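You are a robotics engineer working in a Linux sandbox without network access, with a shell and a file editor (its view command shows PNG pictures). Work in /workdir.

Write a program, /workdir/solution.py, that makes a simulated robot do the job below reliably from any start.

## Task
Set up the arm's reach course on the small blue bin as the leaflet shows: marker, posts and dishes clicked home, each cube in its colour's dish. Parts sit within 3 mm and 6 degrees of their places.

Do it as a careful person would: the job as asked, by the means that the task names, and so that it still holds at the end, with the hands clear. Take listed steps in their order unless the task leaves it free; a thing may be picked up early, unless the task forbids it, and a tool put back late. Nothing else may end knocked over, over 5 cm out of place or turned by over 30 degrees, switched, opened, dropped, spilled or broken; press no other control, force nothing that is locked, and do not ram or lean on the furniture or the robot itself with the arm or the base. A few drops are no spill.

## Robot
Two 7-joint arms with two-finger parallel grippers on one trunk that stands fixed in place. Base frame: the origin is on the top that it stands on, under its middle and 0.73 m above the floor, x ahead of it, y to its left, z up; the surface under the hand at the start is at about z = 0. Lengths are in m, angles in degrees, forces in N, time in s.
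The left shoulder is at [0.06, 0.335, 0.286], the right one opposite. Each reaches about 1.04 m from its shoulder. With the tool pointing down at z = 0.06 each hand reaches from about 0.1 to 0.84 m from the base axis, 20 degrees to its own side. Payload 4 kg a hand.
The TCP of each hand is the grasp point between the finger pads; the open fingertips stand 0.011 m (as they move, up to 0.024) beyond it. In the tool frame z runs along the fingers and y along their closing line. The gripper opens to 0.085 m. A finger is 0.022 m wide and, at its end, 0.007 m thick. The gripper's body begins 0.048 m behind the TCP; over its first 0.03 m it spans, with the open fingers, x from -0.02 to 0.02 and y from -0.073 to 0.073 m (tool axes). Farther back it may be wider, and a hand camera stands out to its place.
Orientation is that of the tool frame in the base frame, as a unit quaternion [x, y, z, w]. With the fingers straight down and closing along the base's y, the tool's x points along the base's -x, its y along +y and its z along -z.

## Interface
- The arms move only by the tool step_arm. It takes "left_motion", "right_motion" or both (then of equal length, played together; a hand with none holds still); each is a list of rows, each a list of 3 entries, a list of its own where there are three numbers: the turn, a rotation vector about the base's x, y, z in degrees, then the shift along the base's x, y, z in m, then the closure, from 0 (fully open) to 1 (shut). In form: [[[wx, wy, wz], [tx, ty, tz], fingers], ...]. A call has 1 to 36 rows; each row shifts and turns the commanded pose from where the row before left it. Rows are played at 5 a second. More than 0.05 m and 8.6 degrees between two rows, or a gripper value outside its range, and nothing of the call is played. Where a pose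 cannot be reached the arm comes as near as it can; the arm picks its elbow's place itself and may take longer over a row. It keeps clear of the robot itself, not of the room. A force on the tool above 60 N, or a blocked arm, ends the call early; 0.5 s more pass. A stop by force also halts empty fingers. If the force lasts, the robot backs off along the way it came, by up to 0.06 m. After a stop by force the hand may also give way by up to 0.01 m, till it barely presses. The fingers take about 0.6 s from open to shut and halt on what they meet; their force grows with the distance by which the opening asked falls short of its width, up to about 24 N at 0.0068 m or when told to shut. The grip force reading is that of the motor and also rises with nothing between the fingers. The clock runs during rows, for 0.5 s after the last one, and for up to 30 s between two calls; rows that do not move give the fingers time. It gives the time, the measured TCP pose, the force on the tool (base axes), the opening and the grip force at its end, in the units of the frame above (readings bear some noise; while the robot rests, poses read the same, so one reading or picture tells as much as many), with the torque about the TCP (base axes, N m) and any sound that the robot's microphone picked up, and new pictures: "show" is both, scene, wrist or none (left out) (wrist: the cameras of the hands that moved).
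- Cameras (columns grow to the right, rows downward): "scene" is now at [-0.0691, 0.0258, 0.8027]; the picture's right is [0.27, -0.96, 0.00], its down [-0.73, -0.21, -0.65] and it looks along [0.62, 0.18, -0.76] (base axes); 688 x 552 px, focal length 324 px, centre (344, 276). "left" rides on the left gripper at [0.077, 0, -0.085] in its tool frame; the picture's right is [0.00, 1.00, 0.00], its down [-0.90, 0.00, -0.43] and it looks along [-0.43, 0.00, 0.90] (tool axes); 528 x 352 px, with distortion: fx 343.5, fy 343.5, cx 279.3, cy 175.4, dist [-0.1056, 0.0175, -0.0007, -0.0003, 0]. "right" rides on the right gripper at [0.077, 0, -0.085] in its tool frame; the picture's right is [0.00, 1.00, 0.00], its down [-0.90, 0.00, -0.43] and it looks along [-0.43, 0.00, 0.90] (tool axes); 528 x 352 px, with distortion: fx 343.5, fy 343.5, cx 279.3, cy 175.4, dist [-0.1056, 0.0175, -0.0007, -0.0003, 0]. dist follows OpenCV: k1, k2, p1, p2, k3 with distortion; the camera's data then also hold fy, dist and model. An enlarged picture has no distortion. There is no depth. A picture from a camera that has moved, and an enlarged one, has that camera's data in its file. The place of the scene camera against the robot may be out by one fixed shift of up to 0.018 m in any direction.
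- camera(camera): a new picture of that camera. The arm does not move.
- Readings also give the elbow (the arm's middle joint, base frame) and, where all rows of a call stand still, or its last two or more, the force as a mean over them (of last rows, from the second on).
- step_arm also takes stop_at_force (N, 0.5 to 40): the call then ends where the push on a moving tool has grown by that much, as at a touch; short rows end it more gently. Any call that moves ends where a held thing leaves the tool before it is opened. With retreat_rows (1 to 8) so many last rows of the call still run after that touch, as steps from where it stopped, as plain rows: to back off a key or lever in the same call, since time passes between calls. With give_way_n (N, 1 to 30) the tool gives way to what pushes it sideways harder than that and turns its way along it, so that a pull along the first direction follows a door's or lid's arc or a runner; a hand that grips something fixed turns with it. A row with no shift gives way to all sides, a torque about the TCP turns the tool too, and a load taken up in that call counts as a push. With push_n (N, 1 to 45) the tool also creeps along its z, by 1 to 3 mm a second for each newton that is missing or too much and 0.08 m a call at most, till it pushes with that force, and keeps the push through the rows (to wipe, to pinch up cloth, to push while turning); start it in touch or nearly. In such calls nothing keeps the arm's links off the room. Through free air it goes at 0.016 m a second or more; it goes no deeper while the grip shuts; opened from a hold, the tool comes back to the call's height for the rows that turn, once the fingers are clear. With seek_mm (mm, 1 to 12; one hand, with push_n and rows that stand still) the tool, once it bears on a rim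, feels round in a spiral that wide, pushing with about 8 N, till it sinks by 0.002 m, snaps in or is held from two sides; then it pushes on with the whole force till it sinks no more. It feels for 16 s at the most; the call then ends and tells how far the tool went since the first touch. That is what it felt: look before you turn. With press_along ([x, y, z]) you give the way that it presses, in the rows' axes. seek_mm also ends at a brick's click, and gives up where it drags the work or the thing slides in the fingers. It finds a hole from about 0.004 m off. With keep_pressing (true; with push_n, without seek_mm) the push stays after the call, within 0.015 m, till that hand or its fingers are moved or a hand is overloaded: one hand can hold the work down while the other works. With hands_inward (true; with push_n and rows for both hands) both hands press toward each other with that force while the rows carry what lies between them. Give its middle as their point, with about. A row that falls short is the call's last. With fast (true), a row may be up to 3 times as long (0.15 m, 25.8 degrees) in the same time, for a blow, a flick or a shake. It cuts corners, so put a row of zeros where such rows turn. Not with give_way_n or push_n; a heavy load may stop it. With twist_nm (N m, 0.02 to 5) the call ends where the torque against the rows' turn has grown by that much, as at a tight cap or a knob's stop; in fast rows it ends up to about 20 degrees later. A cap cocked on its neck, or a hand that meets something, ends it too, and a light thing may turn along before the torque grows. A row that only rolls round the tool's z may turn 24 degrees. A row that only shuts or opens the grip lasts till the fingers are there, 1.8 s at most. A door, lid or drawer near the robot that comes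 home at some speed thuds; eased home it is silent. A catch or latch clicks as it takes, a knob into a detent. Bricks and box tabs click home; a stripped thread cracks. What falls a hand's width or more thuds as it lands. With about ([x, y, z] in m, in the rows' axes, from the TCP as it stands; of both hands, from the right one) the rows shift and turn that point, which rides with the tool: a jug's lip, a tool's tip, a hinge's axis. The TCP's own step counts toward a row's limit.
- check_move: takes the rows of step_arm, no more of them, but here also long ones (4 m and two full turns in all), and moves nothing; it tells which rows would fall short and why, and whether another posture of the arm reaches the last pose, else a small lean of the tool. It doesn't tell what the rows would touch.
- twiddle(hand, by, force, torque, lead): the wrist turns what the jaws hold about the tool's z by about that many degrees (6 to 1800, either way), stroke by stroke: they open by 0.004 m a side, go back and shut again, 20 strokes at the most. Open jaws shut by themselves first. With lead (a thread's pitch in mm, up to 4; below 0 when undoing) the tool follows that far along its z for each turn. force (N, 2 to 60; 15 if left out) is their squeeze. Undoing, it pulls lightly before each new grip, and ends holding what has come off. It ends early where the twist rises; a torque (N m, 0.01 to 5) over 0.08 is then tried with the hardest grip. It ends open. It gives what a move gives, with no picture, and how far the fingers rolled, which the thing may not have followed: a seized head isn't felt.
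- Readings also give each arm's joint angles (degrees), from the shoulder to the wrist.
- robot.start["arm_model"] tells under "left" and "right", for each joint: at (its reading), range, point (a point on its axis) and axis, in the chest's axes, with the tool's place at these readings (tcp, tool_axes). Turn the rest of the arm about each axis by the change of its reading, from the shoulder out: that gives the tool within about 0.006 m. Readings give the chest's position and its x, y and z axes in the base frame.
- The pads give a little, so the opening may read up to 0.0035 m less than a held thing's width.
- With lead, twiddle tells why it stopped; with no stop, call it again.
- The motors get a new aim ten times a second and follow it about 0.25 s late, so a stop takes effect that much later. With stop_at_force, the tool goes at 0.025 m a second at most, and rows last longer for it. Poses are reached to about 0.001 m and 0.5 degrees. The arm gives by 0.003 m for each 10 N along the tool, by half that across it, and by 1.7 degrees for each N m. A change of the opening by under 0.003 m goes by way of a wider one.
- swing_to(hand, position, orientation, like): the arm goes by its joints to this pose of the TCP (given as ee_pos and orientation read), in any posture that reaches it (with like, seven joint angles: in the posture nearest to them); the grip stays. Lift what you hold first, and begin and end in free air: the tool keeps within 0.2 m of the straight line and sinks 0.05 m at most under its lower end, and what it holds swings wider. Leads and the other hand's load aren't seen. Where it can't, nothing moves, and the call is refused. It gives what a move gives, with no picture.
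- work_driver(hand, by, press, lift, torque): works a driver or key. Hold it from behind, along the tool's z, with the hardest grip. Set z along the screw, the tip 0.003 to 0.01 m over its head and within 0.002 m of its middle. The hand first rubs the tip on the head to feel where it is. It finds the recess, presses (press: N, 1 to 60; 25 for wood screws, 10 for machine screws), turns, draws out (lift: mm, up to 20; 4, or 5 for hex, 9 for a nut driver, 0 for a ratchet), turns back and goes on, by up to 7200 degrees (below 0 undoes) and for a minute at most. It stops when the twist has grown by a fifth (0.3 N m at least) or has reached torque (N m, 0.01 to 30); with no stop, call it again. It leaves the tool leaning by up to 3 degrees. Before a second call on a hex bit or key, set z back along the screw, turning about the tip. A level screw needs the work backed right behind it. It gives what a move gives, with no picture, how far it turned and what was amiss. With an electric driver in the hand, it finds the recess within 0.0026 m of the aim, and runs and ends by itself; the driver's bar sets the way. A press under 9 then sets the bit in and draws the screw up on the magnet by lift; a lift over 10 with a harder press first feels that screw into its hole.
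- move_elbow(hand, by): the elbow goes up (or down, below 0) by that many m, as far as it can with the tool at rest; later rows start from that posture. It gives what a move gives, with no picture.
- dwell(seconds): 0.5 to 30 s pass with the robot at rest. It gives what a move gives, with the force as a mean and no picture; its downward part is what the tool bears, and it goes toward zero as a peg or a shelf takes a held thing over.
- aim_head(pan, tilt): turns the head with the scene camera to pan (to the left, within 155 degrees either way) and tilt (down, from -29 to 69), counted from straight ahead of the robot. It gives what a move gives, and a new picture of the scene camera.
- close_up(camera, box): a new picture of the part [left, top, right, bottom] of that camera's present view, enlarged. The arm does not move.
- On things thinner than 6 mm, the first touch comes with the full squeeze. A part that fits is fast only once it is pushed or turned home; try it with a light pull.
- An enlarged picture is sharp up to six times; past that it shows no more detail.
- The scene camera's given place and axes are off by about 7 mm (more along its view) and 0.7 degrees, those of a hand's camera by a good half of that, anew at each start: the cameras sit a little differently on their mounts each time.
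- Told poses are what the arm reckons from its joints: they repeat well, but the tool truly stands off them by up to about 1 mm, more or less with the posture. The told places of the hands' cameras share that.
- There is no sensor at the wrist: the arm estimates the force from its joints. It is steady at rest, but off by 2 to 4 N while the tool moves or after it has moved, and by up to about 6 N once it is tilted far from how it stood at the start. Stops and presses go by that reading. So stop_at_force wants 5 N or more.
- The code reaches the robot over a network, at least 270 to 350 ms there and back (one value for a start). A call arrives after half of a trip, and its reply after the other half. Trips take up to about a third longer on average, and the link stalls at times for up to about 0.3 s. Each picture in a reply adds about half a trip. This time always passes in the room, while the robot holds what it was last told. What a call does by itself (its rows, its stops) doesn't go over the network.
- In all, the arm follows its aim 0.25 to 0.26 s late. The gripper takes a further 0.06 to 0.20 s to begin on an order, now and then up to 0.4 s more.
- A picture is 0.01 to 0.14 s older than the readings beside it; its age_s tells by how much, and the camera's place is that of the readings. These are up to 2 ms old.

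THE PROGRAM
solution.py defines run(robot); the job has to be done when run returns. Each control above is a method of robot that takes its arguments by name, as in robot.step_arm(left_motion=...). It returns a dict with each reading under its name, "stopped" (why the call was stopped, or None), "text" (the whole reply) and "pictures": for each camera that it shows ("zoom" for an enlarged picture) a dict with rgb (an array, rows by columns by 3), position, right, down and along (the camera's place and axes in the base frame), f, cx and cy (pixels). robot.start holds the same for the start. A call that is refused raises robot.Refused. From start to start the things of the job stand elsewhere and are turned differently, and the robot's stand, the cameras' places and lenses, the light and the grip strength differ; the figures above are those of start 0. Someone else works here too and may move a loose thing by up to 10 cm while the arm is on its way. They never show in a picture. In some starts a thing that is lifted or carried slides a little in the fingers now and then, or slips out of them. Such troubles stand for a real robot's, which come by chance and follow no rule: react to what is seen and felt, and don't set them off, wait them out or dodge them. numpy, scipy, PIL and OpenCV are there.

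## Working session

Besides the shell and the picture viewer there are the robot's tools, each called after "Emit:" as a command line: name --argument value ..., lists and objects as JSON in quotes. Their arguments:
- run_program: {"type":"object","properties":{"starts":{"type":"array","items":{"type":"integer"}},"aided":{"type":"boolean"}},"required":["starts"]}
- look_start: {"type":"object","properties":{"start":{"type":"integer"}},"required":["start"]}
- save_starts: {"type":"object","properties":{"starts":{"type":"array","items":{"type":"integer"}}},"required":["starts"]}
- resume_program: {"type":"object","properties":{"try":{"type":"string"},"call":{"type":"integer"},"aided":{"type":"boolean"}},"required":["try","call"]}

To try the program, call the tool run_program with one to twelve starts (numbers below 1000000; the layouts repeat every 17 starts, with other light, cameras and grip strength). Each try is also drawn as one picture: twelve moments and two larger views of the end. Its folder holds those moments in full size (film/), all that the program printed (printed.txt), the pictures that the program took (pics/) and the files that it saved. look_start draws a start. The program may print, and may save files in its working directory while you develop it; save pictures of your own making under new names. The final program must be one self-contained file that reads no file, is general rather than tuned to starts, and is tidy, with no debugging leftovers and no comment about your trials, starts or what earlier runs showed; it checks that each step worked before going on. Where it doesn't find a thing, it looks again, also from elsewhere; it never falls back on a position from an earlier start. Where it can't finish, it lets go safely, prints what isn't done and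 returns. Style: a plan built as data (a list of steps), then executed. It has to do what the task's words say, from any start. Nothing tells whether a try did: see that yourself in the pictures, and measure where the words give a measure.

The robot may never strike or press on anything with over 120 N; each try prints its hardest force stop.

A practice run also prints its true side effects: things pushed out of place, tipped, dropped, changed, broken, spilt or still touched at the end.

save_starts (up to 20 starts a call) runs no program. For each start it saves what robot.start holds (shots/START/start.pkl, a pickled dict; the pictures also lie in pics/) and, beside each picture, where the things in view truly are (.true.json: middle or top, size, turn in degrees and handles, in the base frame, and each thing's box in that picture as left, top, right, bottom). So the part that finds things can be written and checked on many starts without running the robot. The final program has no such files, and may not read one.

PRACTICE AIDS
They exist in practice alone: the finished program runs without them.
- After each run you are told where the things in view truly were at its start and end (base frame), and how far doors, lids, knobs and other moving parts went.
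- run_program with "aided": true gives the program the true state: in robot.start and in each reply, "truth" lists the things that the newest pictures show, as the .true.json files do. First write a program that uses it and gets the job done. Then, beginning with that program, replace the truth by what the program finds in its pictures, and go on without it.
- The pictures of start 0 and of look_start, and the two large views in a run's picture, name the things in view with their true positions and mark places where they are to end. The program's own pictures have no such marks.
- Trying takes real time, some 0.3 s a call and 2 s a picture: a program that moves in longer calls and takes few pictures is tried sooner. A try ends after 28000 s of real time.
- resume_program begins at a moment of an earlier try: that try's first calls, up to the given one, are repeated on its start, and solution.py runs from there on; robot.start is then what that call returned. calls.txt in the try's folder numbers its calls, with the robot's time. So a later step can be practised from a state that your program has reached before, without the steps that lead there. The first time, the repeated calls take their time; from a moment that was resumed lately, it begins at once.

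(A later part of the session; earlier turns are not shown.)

```bash
cd /workdir; ls; ls src tools; wc src/*; cat src/10_head.py
```

```text
pics
runs
shots
solution.py
src
src_v1
src_v2
src_v3
src_v4
src_v5
src_v6
src_v6a
src_v7
start0
tools
view
src:
10_head.py
20_see.py
30_plan.py
40_move.py
50_job.py
90_dev.py

tools:
base.py
build.py
creep.py
crops.py
data.py
ed.py
endt.py
exp.py
fp.sh
kin.py
lastpics.py
lg.sh
lib.py
lk.py
m.py
mont.py
ov.py
platemove.py
summ.py
t6.py
t_absent.py
t_aim.py
t_alley.py
t_cube.py
t_cubes.py
t_cubes2.py
t_cubes3.py
t_drop.py
t_follow.py
t_fp.py
t_hand.py
t_hand2.py
t_mask.py
t_mount.py
t_not.py
t_noted.py
t_pin.py
t_plan.py
t_prop.py
t_refit.py
t_spot.py
t_spot2.py
t_st.py
t_sunk.py
t_tight.py
t_why.py
x_alley.py
x_drop.py
   400   2420  18948 src/10_head.py
   501   3392  28239 src/20_see.py
   463   3379  26951 src/30_plan.py
   147    707   7057 src/40_move.py
   588   3238  29349 src/50_job.py
   147    973   8234 src/90_dev.py
  2246  14109 118778 total
"""Sets up the reach course on the small blue bin.

The job is a list of steps (build_plan) that Job carries out. Every part is found by fitting its shape
to the hand camera's pictures, and is checked after the grip, over its place and after the release.
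Poses are 4 x 4 matrices in the base frame; a part's own frame has its origin in the middle of its
lower end and z along its axis. Lengths are in m.
"""
import itertools
from collections import namedtuple

import cv2
import numpy as np
from scipy.optimize import least_squares
from scipy.sparse.csgraph import dijkstra
from scipy.spatial import Delaunay
from scipy.spatial.distance import cdist
from scipy.spatial.transform import Rotation

# The leaflet's course: (column, row) of each hole, counted from the plate's middle by a reader who has
# the yellow stripe nearest. Columns grow to the right, rows away from the stripe.
MARKER_HOLE = (1, -2)
POST_HOLES = {"yellow": (-1, -1), "green": (1, 0), "orange": (-1, 1), "pink": (0, 2)}
TOLERANCE, TURN_TOLERANCE = 0.003, 6

# The kit's measures.
PITCH = np.array([0.045, 0.046])
HOLES = np.array([[i * PITCH[0], j * PITCH[1], 0] for i in range(-1, 2) for j in range(-2, 3)])
PLATE_TOP, RIM_TOP, LID_FLOOR, HOLDER_TOP = 0.133, 0.128, 0.117, 0.018
STRIPE = np.array([[x, y, 0] for x in np.linspace(-0.066, 0.066, 11) for y in (-0.121, -0.111, -0.101)])
BIN_HALF, PLATE_HALF = (0.111, 0.165), (0.066, 0.121)
PEG, PIN, DISH_FLOOR, DISH_TOP, CUBE = 0.012, 0.010, 0.018, 0.024, 0.031
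POST_BODY = {"yellow": 0.028, "green": 0.042, "orange": 0.056, "pink": 0.070}
LEAFLET_HALF, LEAFLET_DEPTH, LEAFLET_TOP, LEAFLET_LEAN = 0.21, 0.195, 0.268, np.radians(27)

# Colours: hue and its tolerance (degrees), and the saturations at which a pixel begins to count,
# counts in full, and is too strong to count.
Colour = namedtuple("Colour", "hue tolerance faint full strong")
PLASTIC = {"yellow": Colour(50, 15, 0.25, 0.50, 2), "green": Colour(135, 32, 0.18, 0.38, 2),
           "orange": Colour(23, 14, 0.42, 0.60, 2), "pink": Colour(325, 30, 0.15, 0.32, 2)}
PAPER = {"yellow": Colour(49, 22, 0.10, 0.24, 0.68), "green": Colour(130, 40, 0.06, 0.15, 0.52),
         "orange": Colour(25, 16, 0.12, 0.26, 0.68), "pink": Colour(330, 32, 0.08, 0.20, 2)}
WOOD, BLUE, WHITE = Colour(30, 16, 0.12, 0.24, 0.58), Colour(203, 20, 0.35, 0.55, 2), None

# The hand, in the tool frame.
FULL_OPENING, FINGER_HALF = 0.0853, 0.011
CAMERA_PLACE = np.array([0.077, 0, -0.085])
CAMERA_AXES = np.array([[0, 1, 0], [-0.9025, 0, -0.4307], [-0.4307, 0, 0.9025]]).T
TOOL_DOWN = np.diag([-1.0, 1.0, -1.0])
UP = np.array([0.0, 0.0, 1.0])
RANDOM = np.random.default_rng(0)

# The way to and from a part, how far the fingers open to let it go, and the tool's greatest lean (degrees).
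LIFT, BACK, LET_GO, STEEPEST = 0.025, 0.075, 0.011, 70

# Square grips: how much wider than the part the fingers open, and how much higher than usual they take it.
# Rough grips, which only serve to fetch a part out of a corner, open by more.
Style = namedtuple("Style", "spare higher")
STYLES = (Style(0.016, 0), Style(0.009, 0.004))
ROUGH_SPARES = (0.012, 0.022, 0.032, 0.070)

# The tilts (degrees) at which a part that has fallen can lie on the level.
LYING = {"marker": (90, 47, 180), "post": (90,), "dish": (47, 180, 90), "cube": (), "holder": ()}

# Forces (N) that feel for a seat, that find a peg's hole, that click a part home and that overcome a stiff catch.
FEEL, PROBE, CLICK, STIFF = 6, 11, 17, 27

# Where a part is tried around its aim while it meets the rim of its seat: a honeycomb, from the middle outward.
NUDGES = sorted((0.0015 * np.array([i + j / 2, 0.866 * j]) for i in range(-2, 3) for j in range(-2, 3) if abs(i + j) <= 2),
                key=lambda nudge: np.hypot(nudge[0], 1.1 * nudge[1]))

# Scores of a sighting: enough to follow a known part, to take it for found, to stop looking for it,
# and to be certain of the way up in which it rests.
FOLLOWED, FOUND, SURE, CERTAIN = 0.30, 0.42, 0.60, 0.78


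class Setback(Exception):
    """An attempt that did not work out and may be tried again."""


# ---------------------------------------------------------------- geometry

def unit(vector):
    vector = np.asarray(vector, float)
    return vector / np.maximum(np.linalg.norm(vector, axis=-1, keepdims=True), 1e-12)


def wrap(angle):
    return (angle + np.pi) % (2 * np.pi) - np.pi


def ramp(value, low, high):
    return np.clip((value - low) / (high - low), 0, 1)


def make_pose(rotation=np.eye(3), place=(0, 0, 0)):
    rotation, place = np.asarray(rotation, float), np.asarray(place, float)
    pose = np.zeros(np.broadcast_shapes(rotation.shape[:-2], place.shape[:-1]) + (4, 4))
    pose[..., :3, :3], pose[..., :3, 3], pose[..., 3, 3] = rotation, place, 1
    return pose


def turn(axis, angle):
    """Rotation matrices about 'x', 'y' or 'z' for angles (radians) of any shape."""
    angle = np.asarray(angle, float)
    vectors = angle.reshape(-1, 1) * np.eye(3)["xyz".index(axis)]
    return Rotation.from_rotvec(vectors).as_matrix().reshape(angle.shape + (3, 3))


def level_pose(x, y, z, yaw):
    return make_pose(turn("z", yaw), np.stack(np.broadcast_arrays(x, y, z), -1))


def yaw_of(pose):
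    return np.arctan2(pose[..., 1, 0], pose[..., 0, 0])


def tilt_of(pose):
    return np.degrees(np.arccos(np.clip(pose[..., 2, 2], -1, 1)))


def shifted(pose, by):
    return make_pose(pose[..., :3, :3], pose[..., :3, 3] + by)


def to_world(pose, points):
    """Points of a frame in the base frame; several poses give one set of points each."""
    place = pose[..., :3, 3] if pose.ndim == 2 else pose[..., None, :3, 3]
    return np.asarray(points) @ pose[..., :3, :3].swapaxes(-1, -2) + place


def to_local(pose, points):
    return (np.asarray(points) - pose[:3, 3]) @ pose[:3, :3]


def beyond(*excesses):
    """The signed distance from a shape, given how far points lie past its faces in square directions."""
    return np.sqrt(sum(np.maximum(excess, 0) ** 2 for excess in excesses)) + np.minimum(np.maximum.reduce(excesses), 0)


class Round:
    """Cylinders (bottom, top, radius) on one axis. The second is the body, with rings drawn on its top."""

    def __init__(self, *cylinders, rings=()):
        self.cylinders, self.rings = cylinders, rings
        self.low, self.high, self.radius = cylinders[min(1, len(cylinders) - 1)]
        self.middle = np.array([0, 0, (self.low + self.high) / 2])
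        self.height = cylinders[-1][1]
        self.spins = np.radians(np.arange(0, 360, 15))

    def distance(self, points):
        radial = np.hypot(points[..., 0], points[..., 1])
        return np.minimum.reduce([beyond(radial - radius, np.abs(points[..., 2] - (low + high) / 2) - (high - low) / 2)
                                  for low, high, radius in self.cylinders])

    def edges(self, eye):
        """Points on the edges as seen from eye, the edges' directions, and which belong to the body."""
        found = []
        circles = [(z, radius, index == 1) for index, (low, high, radius) in enumerate(self.cylinders)
                   for z in (low, high) if index == 1 or z in (0, self.height)]
        for z, radius, body in circles + [(self.high, radius, True) for radius in self.rings]:
            for angle in np.linspace(0, 2 * np.pi, int(10 + 1300 * radius), endpoint=False):
                cos, sin = np.cos(angle), np.sin(angle)
                found.append((radius * cos, radius * sin, z, -sin, cos, 0, body))
        for index, (low, high, radius) in enumerate(self.cylinders):
            if np.hypot(*eye[:2]) > radius:
                half = np.arccos(radius / np.hypot(*eye[:2]))
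                for angle in np.arctan2(eye[1], eye[0]) + np.array([-half, half]):
                    found += [(radius * np.cos(angle), radius * np.sin(angle), z, 0, 0, 1, index == 1)
                              for z in np.arange(low + 0.0015, high - 0.001, 0.0025)]
        found = np.array(found)
        return found[:, :3], found[:, 3:6], found[:, 6] > 0


class Block:
    """A box that stands on its origin."""

    def __init__(self, half_x, half_y, height):
        self.half = np.array([half_x, half_y, height / 2])
        self.low, self.high, self.radius, self.height = 0.0, height, half_x, height
        self.middle = np.array([0, 0, height / 2])
        self.spins = np.radians(np.arange(0, 360, 90))

    def distance(self, points):
        return beyond(*(np.abs(points[..., k] - self.middle[k]) - self.half[k] for k in range(3)))

    def edges(self, eye):
        points, directions = [], []
        for axis in range(3):
            for signs in itertools.product((-1, 1), repeat=2):
                for along in np.linspace(-0.75, 0.75, int(5 + 120 * self.half[axis])):
                    points.append(np.insert(np.array(signs, float), axis, along) * self.half + self.middle)
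                    directions.append(np.eye(3)[axis])
        return np.array(points), np.array(directions), np.ones(len(points), bool)


class Balls:
    def __init__(self, centres, radii):
        self.centres, self.radii = centres, radii

    def distance(self, points):
        return (cdist(points.reshape(-1, 3), self.centres) - self.radii).min(1).reshape(points.shape[:-1])


class Tub:
    """The bin: rounded, narrower below and recessed at its sides, with a rim round its lid and a latch at each end."""

    @staticmethod
    def distance(points):
        x, y, z = np.abs(points[..., 0]), np.abs(points[..., 1]), points[..., 2]
        taper = 0.004 + (0.017 + 0.004 * (y < 0.055)) * ramp(z, 0.1, 0)
        rim, wall = (beyond(x - BIN_HALF[0] + inset + radius, y - BIN_HALF[1] + inset + radius) - radius
                     for inset, radius in ((0, 0.035), (taper, 0.030)))
        return np.minimum.reduce([beyond(wall, z - LID_FLOOR),
                                  beyond(np.abs(rim + 0.01) - 0.01, np.abs(z - RIM_TOP + 0.012) - 0.012),
                                  beyond(x - 0.04, y - BIN_HALF[1] - 0.012, np.abs(z - 0.105) - 0.012)])


class Easel:
    """The leaflet on its stand: x along its lower edge, y from that edge to the back."""

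    @staticmethod
    def distance(points):
        x, y, z = np.moveaxis(points, -1, 0)
        face = z * np.sin(LEAFLET_LEAN) - y * np.cos(LEAFLET_LEAN)
        return np.maximum.reduce([face, np.abs(x) - LEAFLET_HALF, y - LEAFLET_DEPTH, z - LEAFLET_TOP])

    @staticmethod
    def on_sheet(spots):
        across, up = np.moveaxis(np.asarray(spots, float), -1, 0)
        return np.stack([across, up * np.sin(LEAFLET_LEAN), up * np.cos(LEAFLET_LEAN)], -1)


class Part:
    """A thing on the table. A part of the course also knows what carries it, and where."""

    def __init__(self, name, kind, shape, colour, base=None, seat=(0, 0, 0)):
        self.name, self.kind, self.shape, self.colour = name, kind, shape, colour
        self.base, self.seat = base, np.array(seat, float)
        self.width = CUBE if kind == "cube" else 2 * shape.radius
        self.pegged = kind in ("marker", "post")
        self.entry = {"dish": PIN, "cube": DISH_TOP - DISH_FLOOR}.get(kind, PEG)
        self.pose = None
        self.score = 0.0
        self.last_place = None
        self.ruled_out = []
        self.failed_picks = []
        self.vain_searches = 0
        self.propped = False
        self.seated = False
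        self.home = False

    @property
    def middle(self):
        return to_world(self.pose, self.shape.middle)

    @property
    def strayed(self):
        """Whether the part has ever been lost or let go, so that it may lie any way up."""
        return self.last_place is not None

    @property
    def credible(self):
        """Whether the sighting is good enough for a grip: a clear one, or a faint one near where the part strayed."""
        near = self.score > 0 and self.strayed and np.linalg.norm(self.middle - self.last_place) < 0.15
        return self.score > SURE or near

    def flipped(self, pose):
        """The pose with the part end for end and its body where it was."""
        return pose @ make_pose(turn("y", np.pi), 2 * self.shape.middle)

    def overlaps(self, other):
        return self.shape.distance(to_local(self.pose, other.middle)) < 0.5 * other.shape.radius

    def lose(self, last_pose, still_in_the_way=False):
        """Notes that the part has to be looked for. Its last pose may stay as something to keep clear of."""
        self.last_place = to_world(last_pose, self.shape.middle)
        self.pose = last_pose if still_in_the_way else None
        self.score, self.seated, self.home = 0.0, False, False

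    def forget(self, mistaken_pose=None):
        """Drops a sighting that has not held up. Where it was shown to be mistaken, the part isn't sought again."""
        if mistaken_pose is not None:
            self.ruled_out.append(to_world(mistaken_pose, self.shape.middle))
        self.pose, self.score = None, 0.0


def build_kit():
    """The course's parts by name, in the order of the leaflet's steps, the low ones first."""
    peg = (0, PEG, 0.005)
    marker = Round(peg, (PEG, 0.030, 0.016), rings=(0.0112, 0.0051))
    dish = Round((0, 0.015, 0.013), (0.015, DISH_TOP, 0.0265), rings=(0.0235,))
    cube = Block(0.015, 0.015, CUBE)
    posts, dishes, cubes = [], [], []
    for colour, hole in POST_HOLES.items():
        top = PEG + POST_BODY[colour]
        post = Round(peg, (PEG, top, 0.0075), (top, top + PIN, 0.004))
        posts.append(Part(f"{colour} post", "post", post, PLASTIC[colour], None, (*PITCH * hole, -PEG)))
        dishes.append(Part(f"{colour} dish", "dish", dish, PLASTIC[colour], posts[-1], (0, 0, top)))
        cubes.append(Part(f"{colour} cube", "cube", cube, PAPER[colour], dishes[-1], (0, 0, DISH_FLOOR)))
    first = Part("start marker", "marker", marker, WHITE, None, (*PITCH * MARKER_HOLE, -PEG))
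    return {part.name: part for part in [first] + posts + dishes + cubes}


# Margin is the least gap that the hand keeps; the fingertips may come that near a floor without cost.
Obstacle = namedtuple("Obstacle", "shape pose margin floor")
TABLE = Obstacle(Block(3, 3, 0.5), make_pose(place=(0, 0, -0.5)), 0.001, True)
LOW_AIR = Obstacle(Block(3, 3, 0.555), make_pose(place=(0, 0, -0.5)), 0, False)
UNSEEN = Obstacle(Block(3, 3, 0.5 + LEAFLET_TOP), make_pose(place=(0, 0, -0.5)), 0, False)
STAND = [Obstacle(Block(0.095, 0.035, 0.125), make_pose(place=(-0.03, 0, 0)), 0.005, False),
         Obstacle(Block(0.055, 0.055, 0.07), np.eye(4), 0.003, False),
         Obstacle(Block(0.03, 0.018, 0.68), make_pose(turn("y", -0.19), (0, 0, 0.1)), 0.010, False),
         Obstacle(Block(0.09, 0.09, 0.22), make_pose(place=(-0.10, 0, 0.70)), 0.015, False)]


class World:
    """What is known of the room."""

    def __init__(self, parts):
        self.parts = parts
        self.plate = None
        self.leaflet = None
        self.holder = Part("post holder", "holder", Block(0.024, 0.140, HOLDER_TOP), WOOD)
        self.arm_bases = []
        self.stay_high = True
        self.table_spots = []

    def move_plate(self, pose):
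        """Takes a new pose of the plate; what sits on it goes along."""
        for part in self.parts.values():
            if part.seated:
                part.pose = pose @ np.linalg.inv(self.plate) @ part.pose
        self.plate = pose

    def goal(self, part):
        """The part's place as the leaflet has it."""
        return (self.plate if part.base is None else self.goal(part.base)) @ make_pose(place=part.seat)

    def landing(self, part):
        """The part's place on what carries it, as that stands now."""
        base = self.plate if part.base is None else part.base.pose
        return make_pose(self.plate[:3, :3], to_world(base, part.seat))

    def offset(self, part):
        """How far the part is from its place: the shift of its middle, and its turn in degrees."""
        error = np.linalg.inv(self.goal(part)) @ part.pose
        twist = abs(np.degrees(wrap(4 * yaw_of(error))) / 4) * (part.kind == "cube")
        return np.linalg.norm(to_world(error, part.shape.middle) - part.shape.middle), np.hypot(tilt_of(error), twist)

    def fixtures(self, without=None):
        """The obstacles that stay where they are: the robot's stand, the bin, the leaflet and the course so far."""
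        found = STAND + self.arm_bases
        if self.leaflet is not None:
            found.append(Obstacle(Easel, self.leaflet, 0.008, False))
        if self.plate is not None:
            foot = shifted(self.plate, -UP * self.plate[2, 3])
            found.append(Obstacle(Block(*PLATE_HALF, self.plate[2, 3]), foot, 0.001, True))
            found.append(Obstacle(Tub, foot, 0.001, False))
        for part in [self.holder] + [part for part in self.parts.values() if part.home]:
            if part.pose is not None and part is not without:
                carries = part is self.holder or (without is not None and part is without.base)
                found.append(Obstacle(part.shape, part.pose, 0.001 if carries else 0.002, carries))
        return found

    def things(self, without=None):
        """The fixtures and the loose parts."""
        return self.fixtures(without) + [Obstacle(part.shape, part.pose, 0.002, False) for part in self.parts.values()
                                         if part.pose is not None and not part.home and part is not without]

    def obstacles(self, arm, without=None):
        """All that an arm has to keep clear of."""
        return [UNSEEN if self.stay_high else TABLE, arm.other_arm] + self.things(without)

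    def on_known_table(self, points):
        """Whether the points lie among spots where something has been seen to stand."""
        return Delaunay(np.array(self.table_spots)[:, :2]).find_simplex(points[..., :2]) >= 0

    def floor(self, points):
        """The height of what lies under the points. Those that are low enough may be under the bin's rim."""
        points = np.asarray(points, float)
        height = np.zeros(points.shape[:-1])
        tiers = [(self.holder.pose, self.holder.shape.half[:2], HOLDER_TOP),
                 (self.plate, BIN_HALF, LID_FLOOR), (self.plate, PLATE_HALF, PLATE_TOP)]
        for pose, half, top in tiers:
            if pose is not None:
                over = (np.abs(to_local(pose, points)[..., :2]) < half).all(-1) & (points[..., 2] > top - 0.02)
                height = np.where(over, top, height)
        return height


def gap(obstacles, points):
    return np.minimum.reduce([item.shape.distance(to_local(item.pose, points)) for item in obstacles])


def hidden(obstacles, points, eye, depth=0.001):
    """Whether an obstacle stands between each of the points and the eye."""
    steps = np.concatenate([np.arange(0.0005, 0.03, 0.004), np.arange(0.03, 0.35, 0.009)])
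    steps = np.minimum(steps, np.linalg.norm(eye - points, axis=-1)[..., None])
    lines = points[..., None, :] + steps[..., None] * unit(eye - points)[..., None, :]
    return (gap(obstacles, lines) < -depth).any(-1)
```

```bash
cd /workdir; cat src/50_job.py
```

```text
# ---------------------------------------------------------------- the job

class Job:
    """Carries out the steps of the plan."""

    def __init__(self, robot):
        self.world = World(build_kit())
        self.hands = Hands(robot, self.world)
        self.way_back = None
        self.inspected = False

    # Getting to know the table

    def find_bin(self):
        """Finds the plate with the head camera, parking the arms where they are in the way."""
        hands = self.hands
        aims = [None] + [(pan, tilt) for tilt in (50, 66) for pan in (15, 55, -25, -65)]
        for parked, tries in ((hands.arms[1], aims[:1]), (hands.arms[0], aims)):
            hands.select(parked)
            hands.park()
            for aim in tries:
                reply = hands.call("aim_head", pan=aim[0], tilt=aim[1]) if aim else hands.call("camera", camera="scene")
                self.world.plate = self.plate_in_scene(View(reply["pictures"]["scene"]))
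                if self.world.plate is not None:
                    hands.select(hands.arms[0])
                    return
        raise Setback("the peg plate was not found")

    def plate_in_scene(self, view):
        blue = blur(np.float32(likeness(view.hsv, BLUE)), 0.08 * view.focal)
        for pixel in peaks(blue, 0.15 * view.focal, 0.08, 4):
            near = view.on_level(pixel, PLATE_TOP)
            half = np.minimum(np.array([0.30, 0.24]) * view.scale(near), view.size / 2)
            middle = np.clip(pixel, half, view.size - half)
            if np.hypot(*near[:2]) < 1.2:
                box = [int(edge) for edge in (*middle - half, *middle + half)]
                zoom = self.hands.call("close_up", camera="scene", box=box)["pictures"]["zoom"]
                plate = find_plate(View(zoom, cast=view.cast), near)
                if plate is not None:
                    return plate
        return None

    def find_leaflet(self):
        """Finds the leaflet's stand, the one tall thing near the bin. Till then the hand stays above its height."""
        world = self.world
        self.use(min(self.hands.arms, key=lambda arm: np.linalg.norm(arm.shoulder - world.plate[:3, 3])), False)
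        spread = np.array([[x, y, 0] for x in (-0.2, -0.1, 0, 0.1, 0.2) for y in (-0.08, 0, 0.08)])
        best_pose, best_score = None, 1.2
        for tried, bearing in enumerate(np.radians([0, 25, -25, 90, -90, 180])):
            if best_score > 2 or (best_pose is not None and tried >= 3):
                break
            frame = world.plate @ make_pose(turn("z", bearing)) @ make_pose(place=(0, 0.38, -0.02))
            view = self.hands.look_at(frame[:3, 3], 0.48, to_world(frame, spread), facing=unit(UP - frame[:3, 1]))
            pose, score = (None, 0) if view is None else find_leaflet(view)
            if score > best_score:
                best_pose, best_score = pose, score
        world.leaflet, world.stay_high = best_pose, False

    def use(self, arm, calibrated=True):
        """Changes to an arm. Its camera is measured against the plate's holes before its first work."""
        if arm is not self.hands.arm:
            self.hands.park()
            self.hands.select(arm)
        if calibrated and not arm.calibrated:
            self.calibrate()

    def calibrate(self):
        sightings, tools = [], []
        for distance in (0.36, 0.27, 0.22, 0.30, 0.24, 0.28, 0.33):
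            view = self.view_plate(distance, tools)
            tools.append(self.hands.tool)
            holes, pixels = match_holes(view, self.world.plate)
            if len(holes) >= 6:
                sightings.append((view, holes, pixels))
            if len(sightings) >= 4:
                plate, mount, misfit = adjust(sightings, self.world.plate, with_mount=True)
                if misfit < 0.6:
                    self.hands.arm.mount, self.hands.arm.calibrated = mount, True
                    self.world.move_plate(plate)
                    return
                sightings.pop(0)
        raise Setback("the hand camera could not be measured against the plate")

    def view_plate(self, distance, earlier=()):
        """Takes a view of the whole plate and finds the plate in it anew."""
        plate = self.world.plate
        points = to_world(plate, np.concatenate([HOLES, STRIPE[4::12]]) + 0.003 * UP)
        view = self.hands.look_at(plate[:3, 3], distance, points, earlier=earlier)
        if view is None:
            raise Setback("the hand camera cannot be brought over the plate")
        found = find_plate(view, plate[:3, 3]) if distance > 0.3 else None
        if found is not None:
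            self.world.move_plate(found)
        return view

    def check_plate(self, view):
        """Brings the plate's pose up to date from the holes in a view. The fewer they are, the less it may change."""
        holes, pixels = match_holes(view, self.world.plate)
        if len(holes) < 2:
            return False
        plate, _, misfit = adjust([(view, holes, pixels)], self.world.plate)
        change = np.linalg.norm(to_world(plate, holes) - to_world(self.world.plate, holes), axis=1).mean()
        if misfit > 1 or change > 0.002 * len(holes):
            return False
        self.world.move_plate(plate)
        return True

    def find_parts(self):
        world = self.world
        self.use(self.hands.arm)
        self.search([world.holder, *world.parts.values()], world.plate[:3, 3], 0.38, 10)
        corners = [(x * 0.08, y * 0.14, 0) for x in (-1, 1) for y in (-1, 1)]
        world.table_spots += [*to_world(world.plate, corners), *(arm.shoulder for arm in self.hands.arms)]

    def search(self, wanted, centre, spread, views):
        """Looks around a centre, each time where most is still unseen, till the wanted parts are found."""
        world, hands = self.world, self.hands
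        cells, fixtures = table_cells(world) + 0.012 * UP, world.fixtures()
        corners = cells[:, None] + 0.02 * np.array([[1, 0, 0], [-1, 0, 0], [0, 1, 0], [0, -1, 0]])
        covered, room = gap(fixtures, corners) < 0.005, gap(fixtures, cells)
        weights = np.exp(-(np.linalg.norm((cells - centre)[:, :2], axis=1) / spread) ** 2) * (room > 0.005)
        weights *= cells[:, 2] < LID_FLOOR if len(wanted) > 1 else np.where(room < 0.03, 3, 1)
        neighbours = ramp(cdist(cells, cells), 0.17, 0.08)
        for _ in range(3 * views):
            if views == 0 or all(part.score > SURE for part in wanted):
                break
            best = (neighbours @ weights).argmax()
            near = np.linalg.norm(cells - cells[best], axis=1) < 0.3
            view = hands.look_at(cells[best], 0.38, cells[near], weights[near])
            weights *= 1 - 0.5 * neighbours[best]
            if view is not None:
                views -= 1
                self.notice(view)
                shown = view.shows(view.project(corners), 5) & ~hidden(fixtures, corners, view.eye)
                weights[(shown | covered).all(1) & (np.linalg.norm(cells - view.eye, axis=1) < 0.6)] *= 0.04

    def notice(self, view, target=None):
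        """Brings the loose parts up to date with a view. Where two claim one spot, the newer or better fit has it."""
        world = self.world
        loose = [part for part in (world.holder, *world.parts.values()) if not part.home]
        fits = {part: self.track(view, part, 0.55 if part is target else 0.85) for part in loose}
        for part in loose:
            known = min(part.score, max(fits[part] + 0.07, SURE)) if part is target else part.score
            if known < (0.9 if target is None else CERTAIN if part is target else SURE) and not part.seated:
                seen, propped = spot(view, world, part, world.fixtures(without=part))
                if seen.score > max(known + 0.03, FOUND):
                    part.pose, part.score, part.propped, fits[part] = seen.pose, seen.score, propped, seen.score
        placed = sorted((part for part in world.parts.values() if part.pose is not None),
                        key=lambda part: (part.seated, max(fits.get(part, 0), SURE), part.score))
        for worse, better in itertools.combinations(placed, 2):
            if worse.pose is not None and not worse.seated and (worse.overlaps(better) or better.overlaps(worse)):
                worse.forget()
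        world.table_spots += [part.middle for part in placed if part.score > SURE]

    def track(self, view, part, plain):
        """Measures a known part anew and tells how well it fits. It is gone if missing from a plain enough view."""
        if part.score == 0 or np.linalg.norm(part.middle - view.eye) > 0.55:
            return 0.0
        obstacles = self.world.things(without=part)
        share = visible_share(view, part, part.pose, obstacles)
        if share < plain - 0.15:
            return 0.0
        seen = (seated_fit if part.seated else follow)(view, self.world, part, obstacles)
        if seen.score > FOLLOWED:
            part.pose, part.score = seen.pose, max(part.score, seen.score * seen.alone, FOLLOWED)
        elif share > plain and part.credible:
            part.lose(part.pose, still_in_the_way=part.score > SURE)
        elif share > plain:
            part.forget()
        return seen.score * seen.alone

    def locate(self, part):
        """Looks for a part whose pose isn't known: first where it was last, then farther around."""
        if part.score == 0 and part.strayed:
            self.search([part], part.last_place, 0.15, 6)
        for arm in sorted(self.hands.arms, key=lambda arm: arm is not self.hands.arm):
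            if part.score == 0 and part.vain_searches < 4:
                self.use(arm)
                self.search([part], self.world.plate[:3, 3], 0.45, 10)
        if part.score == 0:
            part.vain_searches += 1
            part.ruled_out.clear()
            part.last_place = part.last_place if part.strayed else self.world.plate[:3, 3]
            raise Setback(f"the {part.name} was not found")

    # Putting a part in its place

    def install(self, part):
        """Puts a part in its place, if what carries it is there. One that ends well off the middle is set right."""
        if part.home or not (part.base is None or part.base.home):
            return
        self.inspected = False
        for allowed in (0.55 * TOLERANCE, 0.8 * TOLERANCE, TOLERANCE):
            self.take(part)
            self.seat(part)
            if self.check(part, self.hands.look(), allowed):
                return
        raise Setback(f"the {part.name} is not home")

    def take(self, part):
        """Gets the part into a grip that fits its place, setting it down on the way where that is needed."""
        for _ in range(4):
            move = self.fetch(part)
            if move.place is None:
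                return
            self.set_down(part, move)
        raise Setback(f"the {part.name} could not be taken so that it fits")

    def choose_move(self, part):
        """The best way to take the part. It has a place only where the part first has to be set down elsewhere."""
        move = (self.onward_move(part, part.pose, part.propped) or self.clearing_move(part, square_picks)
                or self.clearing_move(part, rough_picks, end_picks))
        if move is None or (move.cost > 11 and move.jaws.open > move.jaws.shut + STYLES[0].spare):
            move = self.shoving_move(part) or move
        if move is not None:
            return move
        for other in self.world.parts.values():
            if other.score == 0:
                other.forget()
        if part.score > SURE:
            part.lose(part.pose, still_in_the_way=True)
        else:
            part.forget(part.pose)
        raise Setback(f"the {part.name} cannot be reached")

    def onward_move(self, part, pose, propped=False):
        """The move that takes an upright part from a pose to its place, or sets another more upright; or None."""
        world, picks = self.world, self.picks(part, pose, square_picks)
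        if tilt_of(pose) < 10 and not propped:
            move = direct_move(picks, world, part)
            return move and move._replace(place=None)
        moves = side_moves(picks, world, part, set_down_rotations(part, tilt_of(pose) - 25))
        return next((move for move in moves[:6] if can_carry(move, world, part)), None)

    def clearing_move(self, part, *finders):
        """A move that sets the part down elsewhere as it is, if possible where it can be taken onward; or None."""
        moves = side_moves(self.picks(part, part.pose, *finders), self.world, part, [part.pose[:3, :3]])
        first = None
        for move in (move for move in moves[:24:2] if can_carry(move, self.world, part)):
            if self.onward_move(part, move.place @ move.grip):
                return move
            first = first or move
        return first

    def shoving_move(self, part):
        """A push that leaves the part where it can be gripped, or else in more room than it has now; or None."""
        things = self.world.things(without=part)
        best, best_room = None, gap(things, part.middle + 0.1 * UP)
        for move in self.picks(part, part.pose, shoves) if part.score > SURE else ():
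            pose = move.place @ move.grip
            if self.picks(part, pose, square_picks):
                return move
            room = gap(things, to_world(pose, part.shape.middle) + 0.1 * UP)
            best, best_room = (move, room) if room > best_room else (best, best_room)
        return best

    def picks(self, part, pose, *finders):
        """The finders' ways to take a part with either arm; changing arms counts against a way."""
        hands, picks = self.hands, []
        for arm in hands.arms:
            extra = 0 if arm is hands.arm else 1.5 if arm.calibrated else 2.5
            picks += [pick._replace(cost=pick.cost + extra)
                      for finder in finders for pick in finder(arm, self.world, part, hands.joints(arm), pose)]
        return sorted(picks, key=lambda pick: pick.cost)

    def fetch(self, part):
        """Grips the part, looking at it on the way since it may have been moved."""
        hands, world = self.hands, self.world
        for _ in range(5):
            self.locate(part)
            move = self.choose_move(part)
            self.use(move.arm)
            hands.set_opening(move.jaws.open)
            hands.travel(approach(move.pick)[-1])
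            move = self.aim(part, move, 0.015)
            if move is None:
                continue
            part.failed_picks.append(move.pick)
            hands.reach(approach(move.pick)[2], touch=8)
            move = self.aim(part, move, 0.006)
            if move is None:
                part.failed_picks.pop()
                hands.glide(shifted(hands.tool, -BACK * hands.tool[:3, 2]))
                continue
            hands.reach(move.pick, touch=8)
            if move.jaws == SHUT:
                hands.glide(move.place, touch=8)
                part.lose(hands.tool @ move.grip, still_in_the_way=True)
                hands.withdraw()
                continue
            self.grasp(part, move)
            part.failed_picks.clear()
            return move
        raise Setback(f"the {part.name} was not where it had been seen")

    def grasp(self, part, move):
        """Shuts the fingers. A grip that is to take the part to its place has to have its very width."""
        hands = self.hands
        hands.set_opening(0)
        if hands.opening < 0.004 or (move.place is None and not -0.005 < hands.opening - part.width < 0.004):
            part.lose(part.pose, still_in_the_way=True)
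            raise Setback(f"the fingers missed the {part.name}")
        hands.held, hands.grip = part, np.linalg.inv(hands.tool) @ move.pick @ move.grip
        hands.grip[1, 3] = move.grip[1, 3] + np.median(hands.arm.grip_middles)
        self.way_back = move._replace(place=hands.tool, grip=hands.grip)
        if move.place is None:
            self.note_grip(part)

    def aim(self, part, move, limit):
        """Looks at the part and corrects the move; None if the part is off by more than limit or hemmed in."""
        before, faint = part.pose, part.score <= SURE
        self.notice(self.hands.look(), part)
        if not part.credible:
            if faint:
                part.forget(before)
            return None
        change = part.pose @ np.linalg.inv(before)
        pick = change @ move.pick
        if np.linalg.norm(pick[:3, 3] - move.pick[:3, 3]) > limit or np.trace(change[:3, :3]) < 2.9:
            return None
        cost = serving_costs(move.arm, self.world, part, pick[None], move.grip[None], move.jaws, 0.002)[0][0]
        return move._replace(pick=pick) if cost < np.inf else None

    def note_grip(self, part):
        """Measures where the part sits in the fingers before it is lifted, and makes sure of its colour."""
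        hands = self.hands
        seen = held_fit(hands.look(), part, hands.tool @ hands.grip, (0.003, 0.001, 0, 0, 0, 0))
        if seen.tint < 0.3:
            hands.held = None
            part.forget(part.pose)
            raise Setback(f"what the fingers took is not the {part.name}")
        if seen.score > 0.5:
            hands.grip = np.linalg.inv(hands.tool) @ seen.pose
            hands.arm.grip_middles.append(hands.grip[1, 3])
            hands.grip[1, 3] = np.median(hands.arm.grip_middles)

    def slide(self, part):
        """How far the part has slid down in the fingers since they took it."""
        hands = self.hands
        pose = hands.tool @ hands.grip
        seen = held_fit(hands.look(), part, pose, (0, 0.001, 0.004, 0, 10 * (part.kind == "dish"), 0))
        if tilt_of(np.linalg.inv(pose) @ seen.pose) > 8 or seen.score < 0.2:
            raise Setback(f"the {part.name} has turned in the fingers")
        return np.clip((pose - seen.pose)[2, 3], 0, 0.01) * (seen.score > FOUND)

    def set_down(self, part, move):
        """Carries the held part to the move's place on the table and leaves it there."""
        hands = self.hands
        hands.withdraw()
        hands.travel(approach(move.place)[-1])
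        if not hands.glide(approach(move.place)[2], shifted(move.place, 0.008 * UP), touch=6):
            hands.push(move.place, FEEL)
        self.release(part, move.place @ move.grip)

    def release(self, part, pose):
        hands = self.hands
        part.pose, part.score, part.propped, hands.held = pose, FOLLOWED, False, None
        part.last_place = part.middle
        hands.set_opening(max(part.width, hands.opening) + LET_GO)
        hands.withdraw()

    def seat(self, part):
        """Takes the held part to its place, puts it in, moves it to the middle of its play and lets go."""
        hands = self.hands
        if not part.seated:
            hands.withdraw()
            self.put_in(part, self.line_up(part))
        place = self.tool_for(part, self.world.goal(part), hands.tool)
        if np.hypot(*(place - hands.tool)[:2, 3]) > 0.001 or np.abs(place - hands.tool)[:3, :3].max() > 0.03:
            hands.glide(shifted(place, (hands.tool - place)[2, 3] * UP), touch=8, pace=0.002)
            hands.push(hands.tool, FEEL if part.kind == "cube" else CLICK)
        self.release(part, hands.tool @ hands.grip)

    def tool_for(self, part, pose, like):
        """The tool pose nearest to like that has the held part at a pose."""
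        tools = spun(part, pose) @ np.linalg.inv(self.hands.grip)
        best = tools[np.einsum("nij,ij->n", tools[:, :3, :3], like[:3, :3]).argmax()]
        if isinstance(part.shape, Round):
            spin = yaw_of(like[:3, :3] @ best[:3, :3].T)
            best = pose @ make_pose(turn("z", spin)) @ np.linalg.inv(pose) @ best
        return best

    def line_up(self, part):
        """Brings the held part just over its place. Gives the tool's pose for the part at home."""
        hands, world = self.hands, self.world
        for _ in range(3):
            moves = place_options(hands.present_move(), world, part, spun(part, world.landing(part)))
            if not moves:
                break
            hands.travel(approach(moves[0].place)[-1])
            view = hands.look()
            if not self.check_plate(view):
                self.check_plate(self.view_plate(0.36))
                continue
            if part.base is not None:
                self.measure(part.base, view, Obstacle(part.shape, hands.tool @ hands.grip, 0, False), least=0.8)
            place = self.realign(part, moves[0].place)
            if place is None:
                continue
            hands.reach(approach(place)[2], shifted(place, (part.entry + 0.010) * UP), touch=8)
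            self.check_plate(hands.look())
            place = self.realign(part, place)
            if place is not None:
                return place
            hands.withdraw()
        raise Setback(f"the {part.name} cannot be lined up with its place")

    def realign(self, part, place):
        """Corrects the place by what is now known of the course; None if it is out of reach from here."""
        hands, world = self.hands, self.world
        if hands.opening < part.width - 0.004:
            raise Setback(f"the {part.name} has slid to its thin end")
        corrected = self.tool_for(part, world.landing(part), place)
        cost = serving_costs(hands.arm, world, part, corrected[None], hands.grip[None], jaws_for(part.width), 0.0015)[0][0]
        return corrected if cost < np.inf and np.hypot(*(corrected - place)[:2, 3]) < 0.02 else None

    def put_in(self, part, place):
        """Lowers the part into its seat and clicks it home. While it meets the rim, it is lifted and tried anew."""
        hands = self.hands
        sideways = np.array([np.cross(place[:3, 1], UP), place[:3, 1]]) * (1, 1, 0)
        rim, entered = part.entry, part.entry - 0.003
        for tried, nudge in enumerate(NUDGES):
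            aim = shifted(place, nudge @ sideways)
            over = shifted(aim, (rim + 0.004) * UP)
            hands.glide(shifted(hands.tool, max((over - hands.tool)[2, 3], 0) * UP), over, touch=12)
            hands.push(aim, FEEL if not part.pegged else PROBE if tried else CLICK)
            height = (hands.tool - aim)[2, 3]
            rim = max(rim, height)
            if not part.seated and (height < entered or height - self.slide(part) < entered):
                self.press_home(part, aim)
            if part.seated:
                hands.grip = np.linalg.inv(shifted(aim, (hands.tool - aim)[2, 3] * UP)) @ place @ hands.grip
                return
            place = self.aim_anew(part, place)
        raise Setback(f"the {part.name} does not go into its seat")

    def aim_anew(self, part, place):
        """Corrects the place while the part rests on the rim. The bin may have moved, and a dish in the fingers."""
        hands, view = self.hands, self.hands.look()
        self.check_plate(view)
        landing, pose = self.world.landing(part), hands.tool @ hands.grip
        if part.kind == "dish":
            resting = shifted(pose, ((landing - pose)[2, 3] + part.entry) * UP)
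            seen = held_fit(view, part, resting, (0.004, 0.001, 0, 0, 3, 0))
            if seen.score > SURE:
                hands.grip = np.linalg.inv(hands.tool) @ shifted(pose, (seen.pose - pose)[:3, 3] * (1, 1, 0))
        return self.tool_for(part, landing, place)

    def press_home(self, part, place):
        """Presses a part that has entered its seat till it is heard to click. A cube just lies there.

        A post that had strayed and goes all the way down without a click is taken to be upside down.
        """
        hands = self.hands
        part.seated = part.kind == "cube"
        for force in (CLICK, STIFF):
            if not part.seated:
                hands.push(place, force)
        if part.seated or not part.pegged or (hands.tool - place)[2, 3] > 0.004:
            return
        if hands.tool[2, 3] - finger_reach(part.width) < PLATE_TOP + 0.003:
            self.grip_higher(part)
            hands.push(place, STIFF)
        if not part.seated:
            if part.kind == "post" and part.strayed:
                hands.grip = part.flipped(hands.grip)
            raise Setback(f"the {part.name} does not click")

    def grip_higher(self, part):
        """Takes a new grip on a part that stands in its hole, since the fingertips have met the plate."""
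        hands = self.hands
        hands.set_opening(part.width + LET_GO)
        hands.glide(shifted(hands.tool, 0.006 * UP))
        hands.set_opening(0)

    def measure(self, part, view, *covers, least=FOUND):
        """Measures a part at its place; tells whether the view shows it there."""
        obstacles = self.world.things(without=part) + list(covers)
        if visible_share(view, part, self.world.landing(part), obstacles) < 0.4:
            return False
        seen = seated_fit(view, self.world, part, obstacles)
        if seen.score < least:
            return False
        part.pose, part.score = seen.pose, seen.score
        return True

    def sits(self, part, view, allowed=TOLERANCE):
        return (part.seated and self.measure(part, view, least=SURE if part.kind == "cube" else FOUND)
                and (np.array(self.world.offset(part)) < (allowed, TURN_TOLERANCE)).all())

    def check(self, part, view=None, allowed=TOLERANCE):
        """Looks whether the part sits in its place: in the view given, and if need be from other sides."""
        hands, tools = self.hands, []
        part.score = 0.0
        while len(tools) < (3 if part.score == 0 else 2):
            if view is None:
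                middle = to_world(self.world.goal(part), part.shape.middle)
                view = hands.look_at(middle, 0.22, (middle + 0.02 * UP)[None], earlier=tools)
            tools.append(hands.tool)
            if view is not None:
                self.check_plate(view)
                if self.sits(part, view, allowed):
                    part.home = True
                    return True
            view = None
        part.home = False
        if part.score == 0:
            part.lose(part.pose, still_in_the_way=True)
        elif part.kind == "cube" and tilt_of(part.pose) > TURN_TOLERANCE / 2:
            part.seated = False
        return False

    def recover(self):
        """After a setback: sets down what is held, opens the fingers and gets clear."""
        hands, part = self.hands, self.hands.held
        if part is not None and part.seated:
            self.release(part, hands.tool @ hands.grip)
        elif part is not None:
            hands.withdraw()
            part.pose = hands.tool @ hands.grip
            rotations = [*set_down_rotations(part), part.pose[:3, :3]]
            self.set_down(part, (side_moves([hands.present_move()], self.world, part, rotations) + [self.way_back])[0])
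        elif hands.tool[2, 3] < 0.25:
            hands.set_opening(hands.opening + LET_GO)
            hands.withdraw()

    # Finishing

    def inspect(self):
        """Looks over the course if it has changed. A part not seen in its place gets a closer look, as does its base."""
        world = self.world
        placed = [part for part in world.parts.values() if part.home]
        if self.inspected:
            return
        view = self.view_plate(0.31)
        self.check_plate(view)
        for part in placed:
            if not any(other.base is part for other in placed) and not self.sits(part, view):
                while part is not None and not self.check(part) and not part.seated:
                    part = part.base
        self.inspected = True

    def park(self):
        self.hands.park()


Step = namedtuple("Step", "title action arguments tries essential")


def build_plan(parts):
    """The leaflet's steps in their order. Within a step, a part that failed is tried again after the others."""
    def placing(kind, tries):
        return [Step(f"put in the {part.name}", Job.install, (part,), tries, False)
                for part in parts.values() if part.kind == kind]

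    kinds = ("marker", "post", "dish", "cube")
    building = [step for kind in kinds for step in placing(kind, 4) + placing(kind, 3)]
    mending = [Step("inspect the course", Job.inspect, (), 2, False)] + [step for kind in kinds for step in placing(kind, 3)]
    return [Step("find the bin", Job.find_bin, (), 2, True),
            Step("find the leaflet's stand", Job.find_leaflet, (), 2, True),
            Step("find the parts", Job.find_parts, (), 2, True),
            *building, *mending, *mending,
            Step("take the hand away", Job.park, (), 2, False)]


def execute(job, step):
    """Carries out a step, recovering after each setback. Tells whether it worked."""
    for _ in range(step.tries):
        try:
            step.action(job, *step.arguments)
            return True
        except Exception as trouble:
            print(f"{step.title}: {trouble}")
        try:
            job.recover()
        except Exception as trouble:
            print(f"getting clear: {trouble}")
    return False


def run(robot):
    job = Job(robot)
    for step in build_plan(job.world.parts):
        if not execute(job, step) and step.essential:
            break
    missing = [part.name for part in job.world.parts.values() if not part.home]
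    print("Not done: " + ", ".join(missing) if missing else "The course is set up.")
```

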